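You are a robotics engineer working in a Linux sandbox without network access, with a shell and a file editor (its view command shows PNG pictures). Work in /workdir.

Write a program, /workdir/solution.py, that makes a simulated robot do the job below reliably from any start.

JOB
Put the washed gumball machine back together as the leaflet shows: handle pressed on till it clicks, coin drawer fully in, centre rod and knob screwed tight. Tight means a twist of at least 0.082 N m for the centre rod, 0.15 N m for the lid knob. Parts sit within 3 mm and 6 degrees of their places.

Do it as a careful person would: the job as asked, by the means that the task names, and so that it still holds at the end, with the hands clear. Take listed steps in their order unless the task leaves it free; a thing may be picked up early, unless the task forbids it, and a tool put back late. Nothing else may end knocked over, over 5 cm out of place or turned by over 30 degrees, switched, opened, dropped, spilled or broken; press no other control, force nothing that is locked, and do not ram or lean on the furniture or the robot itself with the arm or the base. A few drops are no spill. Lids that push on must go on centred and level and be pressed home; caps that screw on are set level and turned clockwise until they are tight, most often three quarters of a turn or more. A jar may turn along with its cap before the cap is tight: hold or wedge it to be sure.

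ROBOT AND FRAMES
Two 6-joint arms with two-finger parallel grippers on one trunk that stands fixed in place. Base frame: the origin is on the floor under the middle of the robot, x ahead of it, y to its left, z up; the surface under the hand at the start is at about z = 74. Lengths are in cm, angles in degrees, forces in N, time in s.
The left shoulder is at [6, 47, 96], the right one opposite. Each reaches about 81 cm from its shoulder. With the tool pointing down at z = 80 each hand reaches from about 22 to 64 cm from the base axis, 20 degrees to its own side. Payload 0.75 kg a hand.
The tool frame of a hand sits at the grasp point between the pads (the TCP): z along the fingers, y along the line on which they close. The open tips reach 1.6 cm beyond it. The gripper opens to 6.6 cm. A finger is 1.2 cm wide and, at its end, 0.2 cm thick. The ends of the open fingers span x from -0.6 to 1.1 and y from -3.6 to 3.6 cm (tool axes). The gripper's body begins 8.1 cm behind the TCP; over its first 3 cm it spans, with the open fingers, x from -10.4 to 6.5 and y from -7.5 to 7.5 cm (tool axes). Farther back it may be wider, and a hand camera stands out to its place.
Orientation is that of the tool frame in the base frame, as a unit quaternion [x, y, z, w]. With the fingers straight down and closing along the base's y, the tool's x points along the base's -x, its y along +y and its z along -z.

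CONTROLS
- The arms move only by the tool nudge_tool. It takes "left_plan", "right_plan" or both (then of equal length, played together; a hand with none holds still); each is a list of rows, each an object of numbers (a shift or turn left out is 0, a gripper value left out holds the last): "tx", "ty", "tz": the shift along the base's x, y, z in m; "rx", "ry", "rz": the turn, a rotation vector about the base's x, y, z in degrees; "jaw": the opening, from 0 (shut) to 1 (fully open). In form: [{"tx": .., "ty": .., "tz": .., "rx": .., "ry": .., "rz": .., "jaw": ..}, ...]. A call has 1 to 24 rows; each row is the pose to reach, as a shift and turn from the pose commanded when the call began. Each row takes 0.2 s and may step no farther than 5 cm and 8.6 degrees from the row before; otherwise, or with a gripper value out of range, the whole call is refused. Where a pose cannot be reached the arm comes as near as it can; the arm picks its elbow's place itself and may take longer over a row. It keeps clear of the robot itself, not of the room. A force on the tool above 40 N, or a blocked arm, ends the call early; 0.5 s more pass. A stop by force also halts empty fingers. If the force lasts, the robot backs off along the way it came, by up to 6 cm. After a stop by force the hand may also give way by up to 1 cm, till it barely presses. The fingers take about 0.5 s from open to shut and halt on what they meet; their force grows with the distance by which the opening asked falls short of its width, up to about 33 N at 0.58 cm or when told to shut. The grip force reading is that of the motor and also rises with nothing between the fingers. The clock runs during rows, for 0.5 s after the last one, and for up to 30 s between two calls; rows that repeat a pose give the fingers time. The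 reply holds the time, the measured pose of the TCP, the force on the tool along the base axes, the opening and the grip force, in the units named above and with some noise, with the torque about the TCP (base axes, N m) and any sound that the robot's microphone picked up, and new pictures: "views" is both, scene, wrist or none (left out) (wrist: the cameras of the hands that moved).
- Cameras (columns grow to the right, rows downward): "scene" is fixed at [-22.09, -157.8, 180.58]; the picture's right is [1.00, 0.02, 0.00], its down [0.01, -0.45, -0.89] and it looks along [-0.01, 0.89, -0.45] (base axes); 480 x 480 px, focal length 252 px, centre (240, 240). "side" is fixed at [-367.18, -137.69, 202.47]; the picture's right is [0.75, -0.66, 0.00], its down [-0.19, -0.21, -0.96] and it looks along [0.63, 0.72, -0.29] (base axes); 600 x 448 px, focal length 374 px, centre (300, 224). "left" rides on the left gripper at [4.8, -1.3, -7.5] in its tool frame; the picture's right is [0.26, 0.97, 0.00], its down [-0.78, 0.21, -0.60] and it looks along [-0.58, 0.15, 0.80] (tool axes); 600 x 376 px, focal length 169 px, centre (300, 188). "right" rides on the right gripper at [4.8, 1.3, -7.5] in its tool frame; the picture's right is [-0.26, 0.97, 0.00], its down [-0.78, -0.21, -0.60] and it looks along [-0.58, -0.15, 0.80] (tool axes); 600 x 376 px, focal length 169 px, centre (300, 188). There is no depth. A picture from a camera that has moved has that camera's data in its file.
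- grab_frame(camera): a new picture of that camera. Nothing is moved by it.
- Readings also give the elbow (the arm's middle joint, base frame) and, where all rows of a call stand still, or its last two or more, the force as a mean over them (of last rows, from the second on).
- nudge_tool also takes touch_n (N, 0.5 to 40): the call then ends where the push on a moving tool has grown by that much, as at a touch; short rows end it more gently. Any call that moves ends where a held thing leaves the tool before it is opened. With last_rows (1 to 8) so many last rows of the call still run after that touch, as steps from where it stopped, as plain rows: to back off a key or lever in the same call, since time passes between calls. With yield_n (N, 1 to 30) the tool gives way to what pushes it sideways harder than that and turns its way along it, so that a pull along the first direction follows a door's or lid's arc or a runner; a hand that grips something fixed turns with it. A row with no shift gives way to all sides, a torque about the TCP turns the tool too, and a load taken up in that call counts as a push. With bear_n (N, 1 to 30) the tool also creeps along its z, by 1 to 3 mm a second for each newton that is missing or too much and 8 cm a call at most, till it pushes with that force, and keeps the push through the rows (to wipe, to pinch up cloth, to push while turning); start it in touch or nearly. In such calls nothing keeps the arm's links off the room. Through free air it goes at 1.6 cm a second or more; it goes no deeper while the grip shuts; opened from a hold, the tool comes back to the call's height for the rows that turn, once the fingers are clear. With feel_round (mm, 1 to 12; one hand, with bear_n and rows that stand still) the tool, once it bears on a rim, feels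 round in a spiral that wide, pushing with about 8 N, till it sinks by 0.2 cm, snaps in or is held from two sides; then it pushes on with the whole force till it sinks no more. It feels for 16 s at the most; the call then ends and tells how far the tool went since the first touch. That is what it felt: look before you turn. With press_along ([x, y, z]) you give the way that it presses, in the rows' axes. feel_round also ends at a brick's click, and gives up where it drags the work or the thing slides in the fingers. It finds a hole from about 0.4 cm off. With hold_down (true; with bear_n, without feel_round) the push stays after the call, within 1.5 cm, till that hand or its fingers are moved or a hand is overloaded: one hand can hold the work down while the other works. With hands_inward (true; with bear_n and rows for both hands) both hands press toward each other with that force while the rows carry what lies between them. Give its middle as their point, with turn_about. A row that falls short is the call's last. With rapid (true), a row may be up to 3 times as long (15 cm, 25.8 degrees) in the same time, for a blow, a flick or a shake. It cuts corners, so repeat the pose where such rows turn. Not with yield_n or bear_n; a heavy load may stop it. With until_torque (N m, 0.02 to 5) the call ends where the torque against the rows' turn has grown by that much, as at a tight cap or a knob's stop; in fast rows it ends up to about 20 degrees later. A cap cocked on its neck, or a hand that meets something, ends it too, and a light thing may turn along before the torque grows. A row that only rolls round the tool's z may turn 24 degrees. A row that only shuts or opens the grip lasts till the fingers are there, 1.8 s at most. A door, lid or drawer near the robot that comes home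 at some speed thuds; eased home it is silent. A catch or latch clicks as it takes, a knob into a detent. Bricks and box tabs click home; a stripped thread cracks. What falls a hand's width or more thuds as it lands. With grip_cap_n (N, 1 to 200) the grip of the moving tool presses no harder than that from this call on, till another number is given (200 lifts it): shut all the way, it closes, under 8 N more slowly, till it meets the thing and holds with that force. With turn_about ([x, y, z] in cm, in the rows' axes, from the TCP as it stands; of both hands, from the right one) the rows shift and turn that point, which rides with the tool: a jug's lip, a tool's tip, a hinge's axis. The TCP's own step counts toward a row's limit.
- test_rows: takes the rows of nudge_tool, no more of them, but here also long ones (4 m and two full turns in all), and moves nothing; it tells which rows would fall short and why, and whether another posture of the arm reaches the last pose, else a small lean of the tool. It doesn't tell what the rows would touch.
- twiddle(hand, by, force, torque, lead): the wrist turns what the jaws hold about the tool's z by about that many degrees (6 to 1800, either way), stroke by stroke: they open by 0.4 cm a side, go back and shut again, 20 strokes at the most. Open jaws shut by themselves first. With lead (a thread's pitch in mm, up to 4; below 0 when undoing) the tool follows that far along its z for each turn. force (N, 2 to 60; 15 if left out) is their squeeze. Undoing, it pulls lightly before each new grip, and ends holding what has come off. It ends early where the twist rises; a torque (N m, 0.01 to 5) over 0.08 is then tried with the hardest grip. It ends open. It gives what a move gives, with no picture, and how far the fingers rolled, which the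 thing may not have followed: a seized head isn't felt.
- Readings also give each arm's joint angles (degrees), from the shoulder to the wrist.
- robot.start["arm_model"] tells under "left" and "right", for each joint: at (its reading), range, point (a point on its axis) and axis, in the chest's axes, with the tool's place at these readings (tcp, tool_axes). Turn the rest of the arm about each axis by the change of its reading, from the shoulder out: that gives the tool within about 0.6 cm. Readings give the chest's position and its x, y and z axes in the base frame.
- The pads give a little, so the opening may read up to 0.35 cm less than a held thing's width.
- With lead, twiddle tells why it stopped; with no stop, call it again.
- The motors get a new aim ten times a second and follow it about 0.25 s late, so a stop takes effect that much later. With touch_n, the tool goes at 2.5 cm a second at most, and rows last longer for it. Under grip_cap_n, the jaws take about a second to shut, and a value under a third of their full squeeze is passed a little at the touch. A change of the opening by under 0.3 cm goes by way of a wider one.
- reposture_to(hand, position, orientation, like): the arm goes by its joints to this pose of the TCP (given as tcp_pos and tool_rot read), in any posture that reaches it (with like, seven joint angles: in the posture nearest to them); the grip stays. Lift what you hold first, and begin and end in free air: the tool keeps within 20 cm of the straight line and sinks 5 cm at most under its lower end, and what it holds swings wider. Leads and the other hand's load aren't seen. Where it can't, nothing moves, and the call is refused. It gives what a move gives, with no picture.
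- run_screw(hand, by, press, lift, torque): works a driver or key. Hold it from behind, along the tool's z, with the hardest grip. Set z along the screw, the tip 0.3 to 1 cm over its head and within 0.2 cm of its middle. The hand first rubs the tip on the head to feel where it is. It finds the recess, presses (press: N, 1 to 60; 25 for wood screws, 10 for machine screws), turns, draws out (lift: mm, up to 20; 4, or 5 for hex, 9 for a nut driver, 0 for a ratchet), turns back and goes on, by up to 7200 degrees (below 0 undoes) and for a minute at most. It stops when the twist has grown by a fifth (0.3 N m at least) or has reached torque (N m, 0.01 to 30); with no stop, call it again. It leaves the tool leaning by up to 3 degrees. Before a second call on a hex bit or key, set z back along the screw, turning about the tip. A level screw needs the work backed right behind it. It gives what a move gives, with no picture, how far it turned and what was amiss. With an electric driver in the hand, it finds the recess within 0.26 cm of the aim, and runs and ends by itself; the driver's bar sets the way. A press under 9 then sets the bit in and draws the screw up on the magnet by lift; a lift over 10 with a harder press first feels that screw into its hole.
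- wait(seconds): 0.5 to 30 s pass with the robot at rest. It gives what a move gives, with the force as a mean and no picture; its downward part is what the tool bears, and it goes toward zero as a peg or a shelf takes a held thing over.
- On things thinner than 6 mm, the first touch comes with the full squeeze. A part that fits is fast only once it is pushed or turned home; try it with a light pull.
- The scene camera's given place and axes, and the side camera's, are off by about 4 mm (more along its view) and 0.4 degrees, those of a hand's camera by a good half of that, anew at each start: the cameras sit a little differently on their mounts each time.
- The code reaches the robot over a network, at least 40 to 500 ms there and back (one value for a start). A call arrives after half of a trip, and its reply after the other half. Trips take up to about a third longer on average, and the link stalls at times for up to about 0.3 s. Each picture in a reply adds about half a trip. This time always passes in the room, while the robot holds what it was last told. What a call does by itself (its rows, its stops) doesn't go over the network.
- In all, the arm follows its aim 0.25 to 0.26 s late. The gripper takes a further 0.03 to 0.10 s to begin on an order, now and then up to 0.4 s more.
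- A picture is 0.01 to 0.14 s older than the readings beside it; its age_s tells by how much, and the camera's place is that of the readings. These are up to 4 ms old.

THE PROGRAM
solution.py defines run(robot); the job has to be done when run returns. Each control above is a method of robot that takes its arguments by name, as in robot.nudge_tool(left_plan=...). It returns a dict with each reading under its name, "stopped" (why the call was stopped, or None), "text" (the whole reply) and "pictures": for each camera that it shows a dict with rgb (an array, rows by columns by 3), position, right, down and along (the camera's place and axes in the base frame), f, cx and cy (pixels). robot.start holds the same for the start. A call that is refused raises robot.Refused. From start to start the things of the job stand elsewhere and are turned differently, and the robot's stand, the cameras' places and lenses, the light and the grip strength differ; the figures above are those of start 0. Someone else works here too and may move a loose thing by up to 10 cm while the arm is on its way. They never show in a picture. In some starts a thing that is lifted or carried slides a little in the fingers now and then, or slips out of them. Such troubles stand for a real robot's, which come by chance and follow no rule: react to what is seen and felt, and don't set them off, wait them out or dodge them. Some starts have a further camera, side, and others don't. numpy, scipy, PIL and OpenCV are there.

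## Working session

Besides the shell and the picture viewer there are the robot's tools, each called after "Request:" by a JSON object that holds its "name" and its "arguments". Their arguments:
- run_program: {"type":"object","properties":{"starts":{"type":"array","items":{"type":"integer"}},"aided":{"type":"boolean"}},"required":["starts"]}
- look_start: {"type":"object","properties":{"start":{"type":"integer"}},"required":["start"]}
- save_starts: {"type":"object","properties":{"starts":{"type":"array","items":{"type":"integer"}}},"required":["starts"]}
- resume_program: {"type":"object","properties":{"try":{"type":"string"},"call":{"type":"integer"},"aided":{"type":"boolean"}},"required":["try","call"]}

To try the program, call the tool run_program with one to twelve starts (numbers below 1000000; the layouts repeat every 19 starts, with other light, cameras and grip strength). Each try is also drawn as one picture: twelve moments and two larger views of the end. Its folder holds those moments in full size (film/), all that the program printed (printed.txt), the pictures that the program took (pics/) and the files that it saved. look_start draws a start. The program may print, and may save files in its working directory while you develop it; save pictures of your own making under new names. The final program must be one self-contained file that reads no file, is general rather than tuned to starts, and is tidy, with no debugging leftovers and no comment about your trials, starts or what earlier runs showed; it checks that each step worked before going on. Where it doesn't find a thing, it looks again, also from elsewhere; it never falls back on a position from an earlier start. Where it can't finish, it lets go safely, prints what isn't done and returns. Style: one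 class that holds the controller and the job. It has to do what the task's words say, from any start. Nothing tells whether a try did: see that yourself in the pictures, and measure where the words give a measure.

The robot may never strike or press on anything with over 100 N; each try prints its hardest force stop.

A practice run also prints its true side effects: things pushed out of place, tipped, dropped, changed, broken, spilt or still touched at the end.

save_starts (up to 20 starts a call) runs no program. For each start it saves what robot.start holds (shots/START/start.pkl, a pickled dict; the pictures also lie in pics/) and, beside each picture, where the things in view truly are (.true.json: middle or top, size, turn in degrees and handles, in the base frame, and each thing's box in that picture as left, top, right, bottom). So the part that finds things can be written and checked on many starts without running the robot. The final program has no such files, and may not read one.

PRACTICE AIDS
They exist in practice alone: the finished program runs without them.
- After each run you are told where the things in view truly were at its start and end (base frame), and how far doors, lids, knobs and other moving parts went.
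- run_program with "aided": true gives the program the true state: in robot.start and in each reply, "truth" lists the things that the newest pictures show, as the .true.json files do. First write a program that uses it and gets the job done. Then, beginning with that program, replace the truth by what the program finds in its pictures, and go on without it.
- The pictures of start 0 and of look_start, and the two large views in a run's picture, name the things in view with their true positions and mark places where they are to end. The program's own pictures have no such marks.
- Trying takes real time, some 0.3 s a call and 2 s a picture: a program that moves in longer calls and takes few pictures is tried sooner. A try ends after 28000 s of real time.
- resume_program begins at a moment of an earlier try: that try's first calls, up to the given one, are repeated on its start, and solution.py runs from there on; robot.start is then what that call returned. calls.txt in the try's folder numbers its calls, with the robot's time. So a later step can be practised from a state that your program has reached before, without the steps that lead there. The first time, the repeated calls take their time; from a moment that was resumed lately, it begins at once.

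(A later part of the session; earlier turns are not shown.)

```bash
cd /workdir && cat src/h_planning.py src/i_handling.py
```

```text
    # ------------------------------------------------------------ choosing grasps and places

    @contextmanager
    def supposing(self, cleared=(), fitted=()):
        """Plans as if some loose parts were cleared away and others fitted."""
        before = self.ignored, self.fitted
        self.ignored, self.fitted = [*self.ignored, *cleared], [*self.fitted, *fitted]
        try:
            yield
        finally:
            self.ignored, self.fitted = before

    def stances(self, arm, name, tools, openings, way=4 * Z, close=(), body=None, careful=True):
        """For tool poses (places by grasps): the postures at them, backed off from them and shifted by way, and their cost."""
        q = postures(arm.side, np.stack([tools, tools @ shift(z=-4), pose(np.reshape(way, (-1, 1, 3))) @ tools], 2))
        room = np.where(np.nan_to_num(np.abs(q - q[..., :1, :]).max((-1, -2)), nan=99) < 60, leeway(q).min(-1), -99)
        cost = 4 * np.exp(-np.maximum(room, 0) / 9) + 3 * (q[..., 0, 4] < 0) + 0.0001 * q[..., 0, 3] ** 2
        cost = np.where(room > 1.5, cost, np.inf)
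        q, cost = np.where((cost[0] <= cost[1])[..., None, None], q[0], q[1]), cost.min(0)
        obstacles = self.obstacles([name], close, body) if careful else self.obstacles(PARTS, ())[1:]
        for opening in np.unique(openings):
            good = np.isfinite(cost) & (openings == opening)
            if good.any():
                free = self.clearance(arm, q[good], hand_balls(arm.side, opening), obstacles, alone=True)[1].min((1, 2))
                cost[good] += np.where(free > 0.2, 3 * np.exp(-np.maximum(free, 0) / 0.7), np.inf)
        return q, cost

    def takings(self, arm, name, places, choice, body=None):
        """Stances for taking a part from the table, or from where it lies askew in the machine."""
        close = ['body'] + self.fitted if self.in_machine(name) else []
        q, cost = self.stances(arm, name, places[:, None] @ choice.approach, choice.opening, self.way_out(name), close, body)
        return q, cost + choice.cost

    def in_machine(self, name):
        there = (inverse(self.where('body')) @ self.where(name))[:3, 3]
        return name != 'body' and there[2] > 0.3 and norm(there[:2]) < SWEEP

    def way_out(self, name):
        """The shift that frees a part from where it lies."""
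        if not self.in_machine(name):
            return Z * (5 if name == 'rod' else 3)
        body, door = self.where('body'), ENTRIES[name]
        out = (inverse(body) @ self.where(name) - PARTS[name].seat)[:3, 3] @ door.way
        return body[:3, :3] @ door.way * max(door.clear + 2 - out, 2)

    def fittings(self, arm, name, body):
        """For each final grasp of a part: the best turn of its seat, the postures there, and their cost."""
        choice, door, turns, seat = GRASPS[name][GRASPS[name].final], ENTRIES[name], symmetries(name), PARTS[name].seat
        machine, way = ['body'] + self.fitted, door.way * (door.clear + 2)
        q, cost = self.stances(arm, name, (body @ turns @ seat)[:, None] @ choice.tool, choice.opening, body[:3, :3] @ way, machine, body)
        cost[self.room_for(name, body @ pose(np.outer([0, 0.5, 1], way)) @ seat, machine).min() < 0.4] = np.inf
        cost += np.nan_to_num(stiffness_cost(q[..., 0, :]) / 2)
        if name in THREADS:
            cost += np.nan_to_num(SIDES[arm.side] * q[..., 0, 5] / 150 + 1) * (choice.lean == 0)
        if name == 'handle':
            for n, k in zip(*np.nonzero(np.isfinite(cost))):
                cost[n, k] += max(self.plan_brace(self.other(arm), body, q[n, k, 0]).cost - 6, 0)
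        best, each = cost.argmin(0), np.arange(len(choice))
        return turns[best], q[best, each], cost[best, each]

    def plan_brace(self, arm, body, busy):
        """How this arm can hold the body by its wall while the other one has the posture busy."""
        choice = GRASPS['body'][GRASPS['body'].tool[:, 1, 3] > -3]
        q, cost = (v[0] for v in self.stances(arm, 'body', (body @ choice.tool)[None], choice.opening, Z, self.fitted, body))
        cost += choice.cost + 3 * (np.abs(choice.tool[:, 0, 3]) > 3)
        theirs, sizes = arm_balls(self.other(arm).side, busy, hand_balls(self.other(arm).side, 4))
        for k in np.flatnonzero(np.isfinite(cost)):
            own, radii = arm_balls(arm.side, q[k], hand_balls(arm.side, 3))
            apart = (norm(own[..., None, :] - theirs) - sizes - radii[:, None]).min()
            cost[k] += 8 * np.exp(2 - apart) if apart > 2 else np.inf
        k = cost.argmin()
        return SimpleNamespace(arm=arm, grasp=choice[k], postures=q[k], before=q[k, 1], cost=cost[k])

    def plan_fitting(self, name, body, places=None):
        """For each place of a part, the cheapest way to take it from there into the machine in one grasp."""
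        places, choice = self.where(name)[None] if places is None else places, GRASPS[name][GRASPS[name].final]
        plans = [SimpleNamespace(cost=np.inf)] * len(places)
        for arm in self.arms.values():
            turns, there, cost = self.fittings(arm, name, body)
            cost += [self.setbacks.count((arm.side, grasp.tool.tobytes())) for grasp in choice]
            good = np.argsort(cost + choice.cost)[:min(np.isfinite(cost).sum(), 5000 // len(places))]
            q, total = self.takings(arm, name, places, choice[good]) if len(good) else ((), ())
            for n, row in enumerate(total):
                k = (row + cost[good]).argmin()
                if row[k] + cost[good[k]] < plans[n].cost:
                    plans[n] = SimpleNamespace(arm=arm, grasp=choice[good[k]], before=q[n, k, 1], turn=turns[good[k]],
                                               there=there[good[k], 2], cost=row[k] + cost[good[k]])
        return plans

    def room_for(self, name, places, skip=()):
        """How far a part would be from other things at each of these places."""
        balls = balls_of(PARTS[name].solids)
        points = carry(places, balls[:, :3])
        return np.min([(distance_to(block, carry(inverse(place), points)) - balls[:, 3]).min(-1)
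                       for place, block, _ in self.obstacles([name, *skip])[1:]], 0)

    def plan_move(self, name, body, avoid=np.zeros((0, 3))):
        """The best way to put a part down elsewhere, from where it can go into the machine; avoid lists circles (x, y, radius)."""
        x, y, angle = self.random.uniform((22, -60, 0), (66, 60, 360), (3000, 3)).T
        places = shift(x, y, self.estimate[36]) @ spin(Z, angle)
        near, far = np.sort([norm(places[:, :2, 3] - shoulder(side)[:2]) for side in SIDES], 0)
        places = places[(near > 22) & (near < 62) & self.on_table(places, PARTS[name].reach)]
        room = np.minimum(self.room_for(name, places),
                          (norm(places[:, None, :2, 3] - avoid[:, :2]) - avoid[:, 2]).min(1, initial=99) - PARTS[name].reach)
        keep = np.flatnonzero(room > 1.5)[:700 if name in SIDE_PARTS else 200]
        if not len(keep):
            return SimpleNamespace(cost=np.inf)
        places, plans = places[keep], []
        later = np.minimum([plan.cost for plan in self.plan_fitting(name, body, places)], 14 + 0.1 * np.abs(places[:, 1, 3]))
        later += 3 * np.exp(-room[keep] / 2) + 0.02 * norm((places - self.where(name))[:, :3, 3])
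        for arm in self.arms.values():
            q, cost = (v[0] for v in self.takings(arm, name, self.where(name)[None], GRASPS[name]))
            good = np.argsort(cost)[:min(np.isfinite(cost).sum(), 24)]
            best = np.argsort(later + np.maximum(norm(places[:, :2, 3] - shoulder(arm.side)[:2]) - 60, 0) ** 2 / 12)[:150]
            if len(good):
                there, total = self.stances(arm, name, places[best, None] @ GRASPS[name].tool[good], GRASPS[name].opening[good])
                total += cost[good] + later[best, None]
                n, k = np.unravel_index(total.argmin(), total.shape)
                plans.append(SimpleNamespace(arm=arm, grasp=GRASPS[name][good[k]], before=q[good[k], 1], target=places[best[n]],
                                             there=there[n, k, 2], cost=total[n, k]))
        return min(plans, key=lambda plan: plan.cost, default=SimpleNamespace(cost=np.inf))

    def hindrances(self, name, body=None):
        """What it costs at best to take a part, or to fit it into the body at this pose, if loose parts may be cleared away.
        Also gives those parts, and circles to keep them out of."""
        def best():
            options = [(arm, *self.fittings(arm, name, body)[1:]) if body is not None else
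                       (arm, *[v[0] for v in self.takings(arm, name, self.where(name)[None], GRASPS[name])]) for arm in self.arms.values()]
            return min(((cost.min(), arm, q[cost.argmin()]) for arm, q, cost in options), key=lambda option: option[0])

        cost = best()[0]
        loose = [other for other in self.lying() if other not in (name, 'body', 'rod', 'rest', *self.ignored)]
        with self.supposing(loose):
            cleared, arm, q = best() if cost > 5 else (cost, None, None)
            if cleared + 4 >= cost:
                return cost, [], np.zeros((0, 3))
            busy = [(arm, q)]
            if name == 'handle' and body is not None:
                busy.append((self.other(arm), self.plan_brace(self.other(arm), body, q[0]).postures))
        balls = [np.c_[arm_balls(arm.side, q, hand_balls(arm.side, 5))] for arm, postures in busy for q in postures]
        if body is not None:
            door = ENTRIES[name]
            balls += [balls_at(name, body @ pose(door.way * out) @ PARTS[name].seat) for out in np.linspace(0, door.clear + 2, 3)]
        balls = np.concatenate(balls)
        hits = [other for other in loose if self.gap_to(other, balls[:, :3], balls[:, 3]) < 1]
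        return cleared + 2.5 * len(hits), hits, balls[balls[:, 2] - balls[:, 3] < TABLE + 10][:, [0, 1, 3]]

    def shut_in(self, name, body):
        """By how much a part is harder to take with the machine at this pose than without it."""
        if name in self.ignored or norm((self.where(name) - body)[:2, 3]) > 26:
            return 0
        beside, alone = (min(self.takings(arm, name, self.where(name)[None], GRASPS[name], there)[1].min(initial=25)
                             for arm in self.arms.values()) for there in (body, shift(z=-99) @ body))
        return max(beside - alone - 1, 0)

    def ease_of_fitting(self, name, bodies):
        """Rough cost of fitting a part for each pose of the body, with a price for having to put it down on the way."""
        choice, door, costs = GRASPS[name][GRASPS[name].final], ENTRIES[name], []
        for arm in self.arms.values():
            taking = np.minimum(self.takings(arm, name, self.where(name)[None], choice)[1], 5 + choice.cost)
            fitting = self.stances(arm, name, (bodies @ PARTS[name].seat)[:, None] @ choice.tool, choice.opening,
                                   bodies[:, :3, :3] @ door.way * (door.clear + 2), careful=False)[1]
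            costs.append((taking + fitting).min(1))
        return np.minimum(np.min(costs, 0), 30)

    def gap_to(self, name, middles, radii):
        """How far a part is from a set of balls, or from each of several sets."""
        own = carry(inverse(self.where(name)), middles)
        return np.min([(distance_to(block, own) - radii).min(-1) for block in PARTS[name].solids], 0)

    def in_the_way(self, bodies):
        """For each loose part, whether the body with what is fitted to it would come too near it at these poses."""
        balls = np.concatenate([balls_at(name, PARTS[name].seat) for name in ['body'] + self.fitted])
        balls = balls[balls[:, 2] < 4]
        return {name: self.gap_to(name, carry(bodies, balls[:, :3]), balls[:, 3]) < (2.8 if name in ('globe', 'rest') else 1.8)
                for name in self.lying() if name != 'body'}

    def plan_station(self, names):
        """Where the body should stand for fitting these parts: its poses on the way there, and the parts in that way."""
        now, sides = self.where('body'), [name for name in names if name in SIDE_PARTS]
        x, y, angle = grid(np.arange(31, 58, 2.5), np.arange(-21, 22, 3.5), np.arange(-180, 180, 15) if sides else [0, -20, 20])
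        steps = np.r_[np.zeros((1, 3)), np.c_[x - now[0, 3], y - now[1, 3], angle]]
        bodies = shift(*steps[:, :2].T) @ now @ spin(Z, steps[:, 2])
        near, far = np.sort([norm(bodies[:, :2, 3] - shoulder(side)[:2]) for side in SIDES], 0)
        cost = (np.maximum(near - 51, 0) ** 2 / 6 + np.maximum(far - 59, 0) ** 2 / 20) * (0.25 if sides else 1)
        cost += 0.04 * norm(steps[:, :2]) + 0.006 * np.abs(steps[:, 2]) + steps.any(1) * (2.5 + 99 * ~self.on_table(bodies, 7))
        for name in SIDE_PARTS:
            if name not in self.fitted:
                cost += self.ease_of_fitting(name, bodies) * (1 if name in names else 0.15)
        blocked = self.in_the_way(bodies)
        rough = cost + sum((20 if name in ('rest', 'rod') else 2.5) * hit for name, hit in blocked.items()) * steps.any(1)
        best = SimpleNamespace(cost=np.inf)
        for k in np.argsort(rough)[:120]:
            if rough[k] >= best.cost:
                break
            part, ways = np.linspace(0, 1, 2 + int(norm(steps[k, :2]) / 1.5 + abs(steps[k, 2]) / 10)) if k else np.zeros(1), []
            for turned in (part, np.clip(2 * part - 1, 0, 1), np.clip(2 * part, 0, 1)):
                way = shift(*np.outer(steps[k, :2], part)) @ now @ spin(Z, turned * steps[k, 2])
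                hits = [name for name, hit in self.in_the_way(way).items() if hit[1:].sum() > hit[0] * min(3, len(way) - 1)]
                ways.append(SimpleNamespace(cost=cost[k] + sum(20 if name in ('rest', 'rod') else 2.5 for name in hits), way=way, hits=hits))
            station = min(ways, key=lambda option: option.cost)
            for n, name in enumerate(names):
                with self.supposing(station.hits, names[:n]):
                    if station.cost < best.cost:
                        station.cost += self.shut_in(name, bodies[k])
                    if station.cost < best.cost and name in sides:
                        station.cost += np.clip(self.hindrances(name, bodies[k])[0] - 3, 0, 20)
            best = min(best, station, key=lambda option: option.cost)
        return best

    def plan_drag(self, way):
        """The grasp on the body's wall that takes it farthest along its way."""
        plans, choice = [], GRASPS['body']
        choice = choice[choice.tool[:, 1, 3] > -3] if 'chute' in self.fitted else choice
        for arm in self.arms.values():
            tools = way[:, None] @ choice.tool
            q, cost = self.stances(arm, 'body', tools, choice.opening, Z, self.fitted, careful=False)
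            cost[0] = self.stances(arm, 'body', tools[:1], choice.opening, Z, self.fitted)[1][0]
            smooth = np.abs(np.diff(q[:, :, 0], axis=0, prepend=q[:1, :, 0])).max(-1) < 40
            good = np.cumprod(np.isfinite(cost) & smooth, 0).astype(bool)
            total = np.where(good, cost + stiffness_cost(q[:, :, 0]), 0).max(0) + choice.cost + 20 * (1 - good.mean(0)) + 99 * ~good[1]
            k = total.argmin()
            plans.append(SimpleNamespace(arm=arm, grasp=choice[k], before=q[0, k, 1], way=way[good[:, k]], cost=total[k]))
        return min(plans, key=lambda plan: plan.cost)

    def on_table(self, places, radius):
        return look_up(self.table_room, ((places[:, :2, 3] - CELLS[0, 0, :2]) / CELL)[:, ::-1]) >= radius

    # ------------------------------------------------------------ picking up and putting down

    def sight(self, arm, name, doubt=None, needed=True):
        """Takes a picture and gives the part's pose; doubt tells how far it may have been pushed since the last look."""
        if doubt:
            self.new_spot(name, self.where(name), doubt)
        view = arm.view = self.picture(arm)
        if arm.held:
            self.check_held(view)
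        if name in self.turn_evidence and not self.in_machine(name):
            self.check_turn(view, name)
        place, spot = self.measure(view, name), self.spots[name]
        if place is None and name == 'body' and arm.held not in HANGING:
            self.new_spot(name, self.where(name), (0.9, 0.9, 7))
            place = self.measure(view, name)
        if place is None:
            self.spots[name] = spot
            if needed:
                self.absences += [(name, self.where(name)[:3, 3])] * (name != 'body' and (name not in self.homes or self.in_machine(name)))
                self.lose(name, 'is not where it was')
        if not arm.job:
            self.watch(view, name)
        return self.where(name) if place is None else place

    def check_held(self, view, doubt=None):
        arm = self.arms[view.side]
        if not self.measure_held(view, doubt) and arm.gap < 0.6 * arm.held_gap:
            name, arm.held = arm.held, None
            self.lose(name, 'is not in the hand')

    def take(self, name, plan):
        """Shuts the fingers on a part."""
        arm, grasp, self.views = plan.arm, plan.grasp, []
        if not self.other(arm).held:
            self.park(self.other(arm))
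        self.travel(arm, plan.before, grasp.opening)
        for back in (1.8, 0):
            place = self.sight(arm, name) @ grasp.approach @ inverse(grasp.tool)
            if self.lost and not self.other(arm).held:
                raise RuntimeError('something has been moved')
            self.slide(arm, place @ grasp.tool @ shift(z=-back))
        self.settle(arm, place @ grasp.tool, within=0.08, tries=5)
        self.grip(arm, 0)
        arm.grasp = grasp
        if not max(-0.45, 0.05 - grasp.width) < arm.gap - grasp.width < (0.8 if name in ('body', 'ring') else 0.35 + abs(grasp.skew) / 18):
            self.absences += [(name, self.where(name)[:3, 3])] * bool(self.in_machine(name))
            self.lose(name, 'was missed')
        pinch = pose(grasp.pinch)
        astray = step_between(pinch, inverse(self.tool(arm)) @ place @ grasp.tool @ pinch)
        if name != 'body':
            astray *= (1, 0, 1, 0, 1, 0)  # the fingers centre and square a light part
        if name == 'ring':
            astray[1] = np.sign(inverse(grasp.tool)[1, 3]) * min(grasp.width - arm.gap, 0) / 2  # a finger may rest on its ledge
        arm.hold = moved(pinch, astray) @ inverse(grasp.tool @ pinch)
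        arm.held, arm.held_gap, arm.clearness = name, arm.gap, 0.6
        if grasp.skew and arm.gap > grasp.width + 0.05:  # it has jammed before it was turned square
            view, unturned = self.picture(arm), step_between(arm.hold, inverse(grasp.approach))
            fits = [self.fit_held(view, hold, spread(0.15, 2.5)) for hold in moved(arm.hold, np.outer(np.linspace(0, 1, 6), unturned))]
            arm.hold = max(fits, key=lambda found: found.evidence).hold

    def pick(self, name, plan):
        arm, way = plan.arm, self.way_out(name)
        home = self.homes.get(name) if self.in_machine(name) else self.where(name)
        self.take(name, plan)
        self.homes[name] = home
        self.turn_evidence.pop(name, None)
        self.slide(arm, pose(way) @ self.tool(arm), pace=1, free=False)
        self.check_held(self.picture(arm), GRIPPED)

    def let_go(self, arm, spare=1.8, back=4):
        """Takes the load off the arm, opens the fingers and backs off."""
        self.follow(arm, self.angles(arm)[None], free=False)
        arm.held = arm.job = None
        self.grip(arm, arm.gap + spare)
        tools = self.tool(arm) @ shift(z=-np.linspace(0, back, 9))
        within_reach = np.cumprod(leeway(posture_near(arm.side, tools, self.angles(arm))) > -8).sum()
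        self.slide(arm, tools[max(within_reach - 1, 0)], free=False)

    def put_down(self, arm, target, near):
        """Stands the held part on the table; near is a posture like the one needed above the target."""
        name = arm.held
        self.travel(arm, posture_near(arm.side, shift(z=3) @ target @ inverse(arm.hold), near))
        self.check_held(self.picture(arm))
        self.slide(arm, shift(z=0.5) @ target @ inverse(arm.hold), pace=1)
        self.slide(arm, shift(z=-0.2) @ target @ inverse(arm.hold), pace=0.3, free=False)
        self.new_spot(name, self.tool(arm) @ arm.hold, (0.4, 0.4, 4), np.eye(4))
        self.let_go(arm)
        self.sight(arm, name)

    def move(self, name, plan):
        """Puts a part down elsewhere on the table."""
        if not np.isfinite(plan.cost):
            raise RuntimeError('the %s is out of reach' % PARTS[name].title)
        self.pick(name, plan)
        self.put_down(plan.arm, plan.target, plan.there)

    def drag(self, plan):
        """Draws the body over the table by its wall; it is too heavy to lift."""
        arm = plan.arm
        self.take('body', plan)
        for leg in np.array_split(plan.way[1:], -(-len(plan.way[1:]) // 5)):
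            hold, path = arm.hold, [self.angles(arm)]
            for place in leg:
                path.append(posture_near(arm.side, place @ inverse(hold), path[-1]))
            going = self.follow(arm, self.paced(arm, np.array(path), 1), free=False)
            if not (self.measure_held(self.picture(arm), spread(0.3, 0.3, 0.1, 1.5, 1.5, 6)) and going):
                break
        now = self.tool(arm) @ arm.hold
        if 0.7 < norm((leg[-1] - now)[:2, 3]) < 3:
            self.slide(arm, shift(*1.6 * (leg[-1] - now)[:2, 3]) @ self.tool(arm), pace=1, free=False)
        self.new_spot('body', self.tool(arm) @ arm.hold, (0.6, 0.6, 6))
        self.let_go(arm, 2)
        self.sight(arm, 'body')

    def bring_body(self, names):
        """Clears the way and drags the body to where these parts are easy to fit."""
        for _ in range(5):
            station = self.plan_station(names)
            if len(station.way) < 2:
                return
            for name in station.hits:
                self.move(name, self.plan_move(name, station.way[-1], np.c_[station.way[:, :2, 3], np.full(len(station.way), SWEEP)]))
            plan = self.plan_drag(station.way)
            if len(plan.way) < 2:
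                raise RuntimeError('the body is out of reach')
            self.drag(plan)
            if norm((self.where('body') - station.way[-1])[:2, 3]) < 1.5 and abs(heading(inverse(self.where('body')) @ station.way[-1])) < 10:
                return

    def fetch(self, name):
        """Picks a part up so that it can be fitted; first clears the way, and puts it down in a better place if need be."""
        for body in (self.where('body'), None):
            _, hits, circles = self.hindrances(name, body)
            for other in hits:
                self.move(other, self.plan_move(other, self.where('body'), circles))
        if not any(np.isfinite(self.fittings(arm, name, self.where('body'))[2]).any() for arm in self.arms.values()):
            raise RuntimeError('there is no room to fit the %s' % PARTS[name].title)
        for limit in (7, 10, 14, np.inf):
            plan = self.plan_fitting(name, self.where('body'))[0]
            if plan.cost < limit or name == 'rod':
                break
            detour = self.plan_move(name, self.where('body'))
            if plan.cost < detour.cost + 2:
                break
            self.move(name, detour)
        if not np.isfinite(plan.cost):
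            raise RuntimeError('no grasp takes the %s into the machine' % PARTS[name].title)
        self.setbacks.append((plan.arm.side, plan.grasp.tool.tobytes()))
        self.pick(name, plan)
        job = self.begin_job(name, plan)
        job.arm.hold = job.arm.hold @ spin(Z, job.grasp.about)
        job.turn = job.turn @ job.seat @ spin(Z, job.grasp.about) @ inverse(job.seat)
        return job

    def begin_job(self, name, plan):
        plan.name, plan.door, plan.seat, plan.body, plan.arm.job = name, ENTRIES[name], PARTS[name].seat, self.where('body'), plan
        return plan
```

```bash
cd /workdir && cat src/j_fitting.py src/y_job.py
```

```text
    # ------------------------------------------------------------ putting parts in
    # A job holds the arm, the part's name, its entry (door) and seat, and the body's frame as that arm's camera sees it,
    # with the turn that suits the hand.

    def aimed(self, job, out, aside=0, tilt=(0, 0, 0)):
        """The tool's pose that has the held part this far out of its seat."""
        nose = carry(job.seat, job.door.nose)
        return job.body @ pose(nose + job.door.way * out + aside, turn(tilt)) @ pose(-nose) @ job.seat @ inverse(job.arm.hold)

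    def offset(self, job, point=(0, 0, 0)):
        """Where a point of the held part is from its place in the seat, in the body's axes."""
        return carry(inverse(job.body) @ self.tool(job.arm) @ job.arm.hold, point) - carry(job.seat, point)

    def fit_in_machine(self, view, name, place, doubt):
        """Fits a part that should have this pose on or in the machine."""
        camera = self.camera(view)
        found = fit(view, PARTS[name].model, inverse(camera) @ place, doubt, self.blockers(view, name, inverse(camera) @ place))
        found.place = camera @ found.seen
        return found

    def review(self, job, doubt=(0.15, 0.15, 1.2)):
        """Looks at the held part and the machine."""
        body, guide = self.sight(job.arm, 'body', doubt, needed=False), job.door.guide
        if guide != 'body':
            found = self.fit_in_machine(job.arm.view, guide, body @ PARTS[guide].seat, spread(0.08, 0.4))
            if found.worth > 0.4:
                body = found.place @ inverse(PARTS[guide].seat)
        job.body = body @ job.turn

    def present(self, job):
        """Brings the held part up to its entry."""
        arm, door, first = job.arm, job.door, job.door.stages[0]
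        job.body = self.where('body') @ job.turn
        self.travel(arm, posture_near(arm.side, self.aimed(job, door.clear + 2), job.there))
        self.review(job, None)
        last = max(door.gates, default=door.clear) + first.out + 0.4
        for out in [last + 2.5] * (door.clear > last + 3) + [last]:
            self.slide(arm, self.aimed(job, out, first.aside, first.tilt), pace=1)
            self.review(job, None)

    def attempts(self, job, gate, count=16):
        """Lines the part up before a gate, each time a little aside of the last, and gives that offset."""
        arm, door, first = job.arm, job.door, job.door.stages[0]
        for attempt in range(count):
            a, b = 0.55 * attempt ** 0.55 * np.array([np.cos(2.4 * attempt), np.sin(2.4 * attempt)])
            aside = door.play * (a * np.roll(door.way, 1) + b * np.roll(door.way, 2))
            for step in door.stages[:-1]:
                self.settle(arm, self.aimed(job, gate + step.out, aside + step.aside, step.tilt), carry(arm.hold, door.nose),
                            step.within, job.body[:3, :3], free=step is first)
            yield aside
            self.slide(arm, self.aimed(job, gate + first.out + 0.3, aside + first.aside, first.tilt), pace=0.5, free=False)
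        raise RuntimeError('the %s does not go in' % PARTS[job.name].title)

    def enter(self, job, gate):
        """Tries a gate with short, light pushes till the part goes in."""
        last = job.door.stages[-1]
        for aside in self.attempts(job, gate):
            self.slide(job.arm, self.aimed(job, gate + last.out, aside + last.aside, last.tilt), pace=0.2, free=False)
            for stirred in (False, True):
                if stirred:
                    self.stir(job, gate + last.out, last.aside, last.tilt)
                self.review(job)
                if self.offset(job) @ job.door.way < gate + last.out + last.within:
                    return

    def stir(self, job, out, aside, tilt):
        """Moves the part round in a small spiral while it bears on the machine, so that it drops in."""
        arm, door, angles = job.arm, job.door, np.linspace(0, 4 * np.pi, 17)[1:, None]
        spiral = np.sin(angles / 4) * (np.cos(angles) * np.roll(door.way, 1) + np.sin(angles) * np.roll(door.way, 2))
        tools = np.array([self.aimed(job, out, aside + np.minimum(2.5 * door.play, 0.3) * way, tilt + twist * door.way)
                          for way, twist in zip(spiral, door.wiggle * np.sin(angles / 2))])
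        self.follow(arm, posture_near(arm.side, tools, self.angles(arm)), free=False)

    def push_home(self, job):
        """Slides the part along its way till it stops in its seat."""
        out = self.offset(job) @ job.door.way
        for stop in [s for s in (6, 4, 2, 0.6) if s < out - 0.6] + [-0.3, -0.6, -1]:
            self.slide(job.arm, self.aimed(job, stop), pace=0.4, free=False)
            self.review(job, (0.25, 0.25, 2))
            if stop < 0 and self.offset(job) @ job.door.way < 0.15 - 0.1 * stop:
                return
        if self.offset(job) @ job.door.way > 0.6:
            raise RuntimeError('the %s sticks on its way in' % PARTS[job.name].title)

    def press_on(self, job):
        """Presses the handle on till it clicks, while the other hand holds the body."""
        arm, helper, clicks = job.arm, self.other(job.arm), self.clicks
        brace = self.plan_brace(helper, self.where('body'), self.angles(arm))
        if not np.isfinite(brace.cost):
            raise RuntimeError('the other hand cannot hold the body')
        self.take('body', brace)
        helper.held = None
        self.review(job, (0.3, 0.3, 3))
        for aside in self.attempts(job, job.door.gates[0]):
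            self.slide(arm, self.aimed(job, 0.3, aside), pace=0.2, free=False)
            for force in (5, 9, 14):
                if self.clicks == clicks:
                    self.slide(arm, self.aimed(job, 0, aside), pace=0.3, free=False, force=-force * job.body[:3, :3] @ job.door.way)
            self.handle_clicked = self.clicks > clicks
            if self.handle_clicked:
                break
            self.follow(arm, self.angles(arm)[None], free=False)
            self.review(job, (0.3, 0.3, 3))
        self.let_go(arm, job.door.spare)
        self.let_go(helper, 2)
        self.park(helper)

    # ------------------------------------------------------------ screwing

    def bear_down(self, arm, force):
        self.follow(arm, self.angles(arm)[None], free=False, force=-force * Z)

    def stroke(self, arm):
        """Turns the gripped part as far as the wrist goes. Tells whether it ran freely."""
        return self.roll(arm, 160 - SIDES[arm.side] * arm.read[5], 8.3, until_torque=0.09)

    def unwind(self, arm):
        self.roll(arm, -60 * int((SIDES[arm.side] * arm.read[5] + 165) / 60))

    def turn_on(self, job):
        """Turns a part that stands on its thread. Tells whether it has caught, so that it resists a light pull."""
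        arm = job.arm
        self.bear_down(arm, 4)
        self.stroke(arm)
        self.bear_down(arm, 0)
        before = self.tool(arm)
        self.slide(arm, shift(z=0.7) @ before, pace=0.3, free=False)
        if (self.tool(arm) - before)[2, 3] < 0.38:
            return True
        self.unwind(arm)
        self.face(job)
        return False

    def start_thread(self, job):
        start = THREADS[job.name].start
        for aside in self.attempts(job, start, 8):
            self.slide(job.arm, self.aimed(job, start - 0.3, aside), pace=0.2, free=False)
            if self.turn_on(job):
                return

    def face(self, job):
        """Takes the turn of the seat from the hand, which has rolled."""
        job.turn = spin(Z, heading(inverse(self.where('body')) @ self.tool(job.arm) @ job.arm.hold))
        self.review(job, (0.3, 0.3, 4))

    def regrip(self, job, out):
        """Opens the fingers, turns the hand back and takes the part again, which stands this far out of its seat."""
        arm, name, hold = job.arm, job.name, job.arm.hold
        self.bear_down(arm, 0)
        arm.held = None
        self.grip(arm, arm.gap + 1.3)
        self.unwind(arm)
        self.face(job)
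        found = self.fit_in_machine(arm.view, name, job.body @ shift(z=out) @ job.seat, spread(0.1, 0.1, 0.15, 0.3, 0.3, 3))
        middle = carry(found.place if found.worth > 0.4 else job.body @ job.seat, Z * job.grasp.tool[2, 3])
        arm.hold = inverse(job.grasp.tool) @ spin(Z, heading(job.grasp.tool @ hold))
        goal = self.aimed(job, max(out - 0.15, 0.25))
        goal[:2, 3] += middle[:2] - carry(goal, CENTRED * (1, 1, 0))[:2]
        self.settle(arm, goal, CENTRED, (0.07, 0.07, 0.12), tries=4)
        self.grip(arm, 0)
        if not -0.3 < arm.gap - job.grasp.width < 0.3:
            self.lose(name, 'is not on its thread')
        arm.held = name

    def screw(self, job):
        """Screws the part down stroke by stroke, till it stands a slow twist that is greater than the one asked for."""
        arm, thread, stops = job.arm, THREADS[job.name], 0
        for strokes in range(1, 25):
            self.regrip(job, max(0.5 - 0.085 * strokes, 0))
            self.bear_down(arm, 3)
            if stops == thread.stops:
                if not self.roll(arm, 25, 1, until_torque=thread.proof):
                    return
                stops -= 1
            elif self.stroke(arm):
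                stops = 0
            else:
                self.roll(arm, min(thread.brisk_turn, 168 - SIDES[arm.side] * arm.read[5]))
                stops += 1
        raise RuntimeError('the %s does not get tight' % PARTS[job.name].title)

    # ------------------------------------------------------------ one part after the other

    def locate_in_machine(self, view, name, body, twist):
        """Fits a part at its seat, allowing for its lying askew, part of the way out or turned by about twist."""
        door, seat = ENTRIES[name], PARTS[name].seat
        tilts = [turn(6 * way) for way in (X, -X, Y, -Y)] if name not in (*SIDE_PARTS, 'rod') else []
        guesses = [pose(door.way * out) @ seat for out in (0, 0.6, 1.2, door.clear)]
        guesses += [pose(Z * 0.45) @ seat @ pose(rotation=t) for t in tilts]
        fits = [self.fit_in_machine(view, name, body @ guess, spread(0.12, 0.12, 0.12, 1.5, 1.5, twist)) for guess in guesses]
        return max(fits, key=lambda found: found.evidence + 0.06 * found.weight * (found is fits[0]))

    def inspect(self, arm, name, turned, twist=1.5, looks=range(3)):
        """Looks for a part in the machine, from where the hand is (look 0) and from elsewhere. If it is there, that becomes
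        its spot. Gives the step from its seat to it, or None; turned is the turn of that seat in the body."""
        seat, best = turned @ PARTS[name].seat, None
        for look in looks:
            if look:
                body = self.where('body')
                self.look_at(arm, carry(body @ seat, Z), body[:3, :3] @ ENTRIES[name].way if name in SIDE_PARTS else None)
            self.update_machine(name)
            body = self.sight(arm, 'body', (0.3, 0.3, 3), needed=False)
            self.update_machine()
            found = self.locate_in_machine(arm.view, name, body @ turned, twist)
            found.miss = step_between(body @ seat, found.place)
            if convincing(found) and (best is None or found.worth > best.worth or is_home(name, found.miss)):
                best = found
                if is_home(name, best.miss):
                    break
        if best:
            self.spot_in_machine(name, moved(self.where('body') @ seat, best.miss))
            return best.miss

    def find_in_machine(self, name):
        """Looks whether a lost part lies in the machine; if it has dropped right into its place, it counts as fitted."""
        arm = min(self.arms.values(), key=lambda arm: norm((shoulder(arm.side) - self.where('body')[:3, 3])[:2]) + 99 * bool(arm.held))
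        spot = self.spots[name]
        self.spot_in_machine(name, self.where('body') @ PARTS[name].seat)
        self.lost.discard(name)
        self.park(self.other(arm))
        miss = self.inspect(arm, name, np.eye(4), 1.5 if name in SIDE_PARTS else 25, (1, 2))
        if miss is None:
            self.spots[name] = spot
            self.lost.add(name)
        elif is_home(name, miss) and name not in THREADS and (name != 'handle' or self.handle_clicked):
            self.count_in(name)
        return miss is not None

    def count_in(self, name):
        self.fitted.append(name)
        self.lost.discard(name)
        self.update_machine()

    def update_machine(self, *more):
        self.machine = sampled(join(PARTS['body'].shape, *[placed(PARTS[n].seat, PARTS[n].shape) for n in {*self.fitted, *more}]), 0.4)

    def look_at(self, arm, target, facing=None):
        """Takes the camera to a new place from which it sees the target; facing is the way that the target shows."""
        q, eyes = self.viewpoints(arm, target, [15, 19, 24], [30, 45, 60, 75])
        if not len(q):
            raise RuntimeError('there is no way to look at the machine')
        sight, now = unit(eyes - target), unit(carry(self.tool(arm), arm.mount[:3, 3]) - target)
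        cost = self.effort(arm, q) + 0.15 * norm(eyes - target) + 4 * (angle_between(sight, now) < 25)
        self.travel(arm, q[(cost if facing is None else cost - 3 * sight @ facing).argmin()], OPEN)

    def install(self, name, following):
        """Takes a part from where it lies to its place in the machine, which is first placed to suit it and those following."""
        if name in self.fitted:
            return
        if name in (*SIDE_PARTS, 'wheel') and not self.in_machine(name):
            self.bring_body([name, *following])
        self.under_way = name
        job = self.screw_in(name) if name in THREADS else self.bring_in(name)
        if name == 'handle':
            self.press_on(job)
        else:
            if name not in THREADS:
                self.push_home(job)
            self.let_go(job.arm, job.door.spare, 6 if name == 'rod' else 4)
        self.spot_in_machine(name, self.where('body') @ job.turn @ job.seat)
        miss = self.inspect(job.arm, name, job.turn)
        if miss is None:
            self.lose(name, 'is not in its place')
        if not is_home(name, miss):
            raise RuntimeError('the %s lies askew' % PARTS[name].title)
        self.count_in(name)

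    def bring_in(self, name):
        """Takes a part, unless a hand still has it, through the narrow places on its way."""
        job = next((arm.job for arm in self.arms.values() if arm.held == name), None) or self.fetch(name)
        self.present(job)
        for gate in job.door.gates if name != 'handle' else ():
            self.enter(job, gate)
        return job

    def screw_in(self, name):
        """Starts a part on its thread and screws it tight."""
        start, there = THREADS[name].start, (inverse(self.where('body') @ PARTS[name].seat) @ self.where(name))[:3, 3]
        job = None if name in self.lying() and norm(there[:2]) < 0.4 and -0.3 < there[2] < start + 0.3 else self.bring_in(name)
        if job and job.grasp.lean:
            self.settle(job.arm, self.aimed(job, start + 0.2), job.arm.hold[:3, 3], (0.05, 0.05, 0.12))
            self.slide(job.arm, self.aimed(job, start - 0.3), pace=0.2, free=False)
            self.review(job)
            if norm(self.offset(job) - Z * start) > 0.4:
                raise RuntimeError('the %s does not stand on its thread' % PARTS[name].title)
            self.spot_in_machine(name, self.where('body') @ job.turn @ shift(z=start) @ job.seat)
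            self.let_go(job.arm, back=5)
            job = None
        standing, job = job is None, job or self.take_from_above(name)
        if not (standing and self.turn_on(job)):
            self.start_thread(job)
        self.screw(job)
        return job

    def take_from_above(self, name):
        """Grips a part that stands on its thread, with the wrist's axis in line with it."""
        upright, plans = GRASPS[name][GRASPS[name].final & (GRASPS[name].lean == 0)], []
        for arm in self.arms.values():
            tools = (self.where(name) @ upright.tool)[None]
            q, cost = (v[0] for v in self.stances(arm, name, tools, upright.opening, Z, ['body'] + self.fitted))
            cost += np.nan_to_num(SIDES[arm.side] * q[:, 0, 5] / 100 + stiffness_cost(q[:, 0]))
            plans.append(SimpleNamespace(arm=arm, grasp=upright[cost.argmin()], before=q[cost.argmin(), 1], cost=cost.min()))
        plan = min(plans, key=lambda plan: plan.cost)
        if not np.isfinite(plan.cost):
            raise RuntimeError('the %s cannot be reached from above' % PARTS[name].title)
        self.take(name, plan)
        job = self.begin_job(name, plan)
        job.there = self.angles(job.arm)
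        self.face(job)
        return job

    # ------------------------------------------------------------ the job

    def free_hand(self, arm, keep='rod'):
        """Takes a held part out of the machine and stands it back where it came from. The rod cannot stand, and is kept."""
        job, name = arm.job, arm.held
        if job and name and norm(self.offset(job)) < job.door.clear + 1.5:
            before = self.tool(arm)
            self.slide(arm, pose(job.body[:3, :3] @ job.door.way * 0.8) @ before, pace=0.3, free=False)
            if norm((self.tool(arm) - before)[:3, 3]) > 0.35:
                self.slide(arm, self.aimed(job, job.door.clear + 2), pace=0.7, free=False)
            else:
                self.new_spot(name, self.tool(arm) @ arm.hold)
                self.lost.add(name)
                name = None
        if name == 'body':
            self.new_spot(name, self.tool(arm) @ arm.hold)
            self.lost.add(name)
        if name not in (None, 'body', keep):
            target = self.homes[name]
            self.put_down(arm, target, postures(arm.side, shift(z=3) @ target @ inverse(arm.hold))[0])
        elif name != keep and self.tool(arm)[2, 3] < TABLE + 26:
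            self.let_go(arm, 1.5, 3)

    def persist(self, step, *arguments):
        """Does a step; after a setback it frees the hands, looks for what was lost and tries again."""
        for setbacks in range(8):
            try:
                if setbacks:
                    for arm in sorted(self.arms.values(), key=lambda arm: bool(arm.held)):
                        self.free_hand(arm)
                if setbacks in (2, 5):
                    self.lost |= {'body', self.under_way} & set(self.lying())
                    self.views = []
                for name in [*LOOKS, 'rod']:
                    if name in self.lost:
                        self.find(name)
                return step(*arguments)
            except (RuntimeError, ValueError, self.robot.Refused) as trouble:
                self.report(trouble)
        raise RuntimeError('too many setbacks')

    def report(self, trouble):
        print('Setback: %s.' % trouble)

    def assemble(self):
        self.persist(self.survey)
        self.persist(self.map_table)
        for arm in reversed(self.arms.values()):
            self.persist(self.calibrate, arm)
        for names in STAGES:
            for k, name in enumerate(names):
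                self.persist(self.install, name, names[k + 1:])

    def work(self):
        """Does the job, or as much of it as it can, and ends with the hands empty and clear."""
        try:
            self.assemble()
        except RuntimeError:
            print('Not done:', ', '.join(PARTS[name].title for names in STAGES for name in names if name not in self.fitted))
        for arm in self.arms.values():
            try:
                self.free_hand(arm, keep='')
                self.park(arm)
            except (RuntimeError, ValueError, self.robot.Refused) as trouble:
                self.report(trouble)
```

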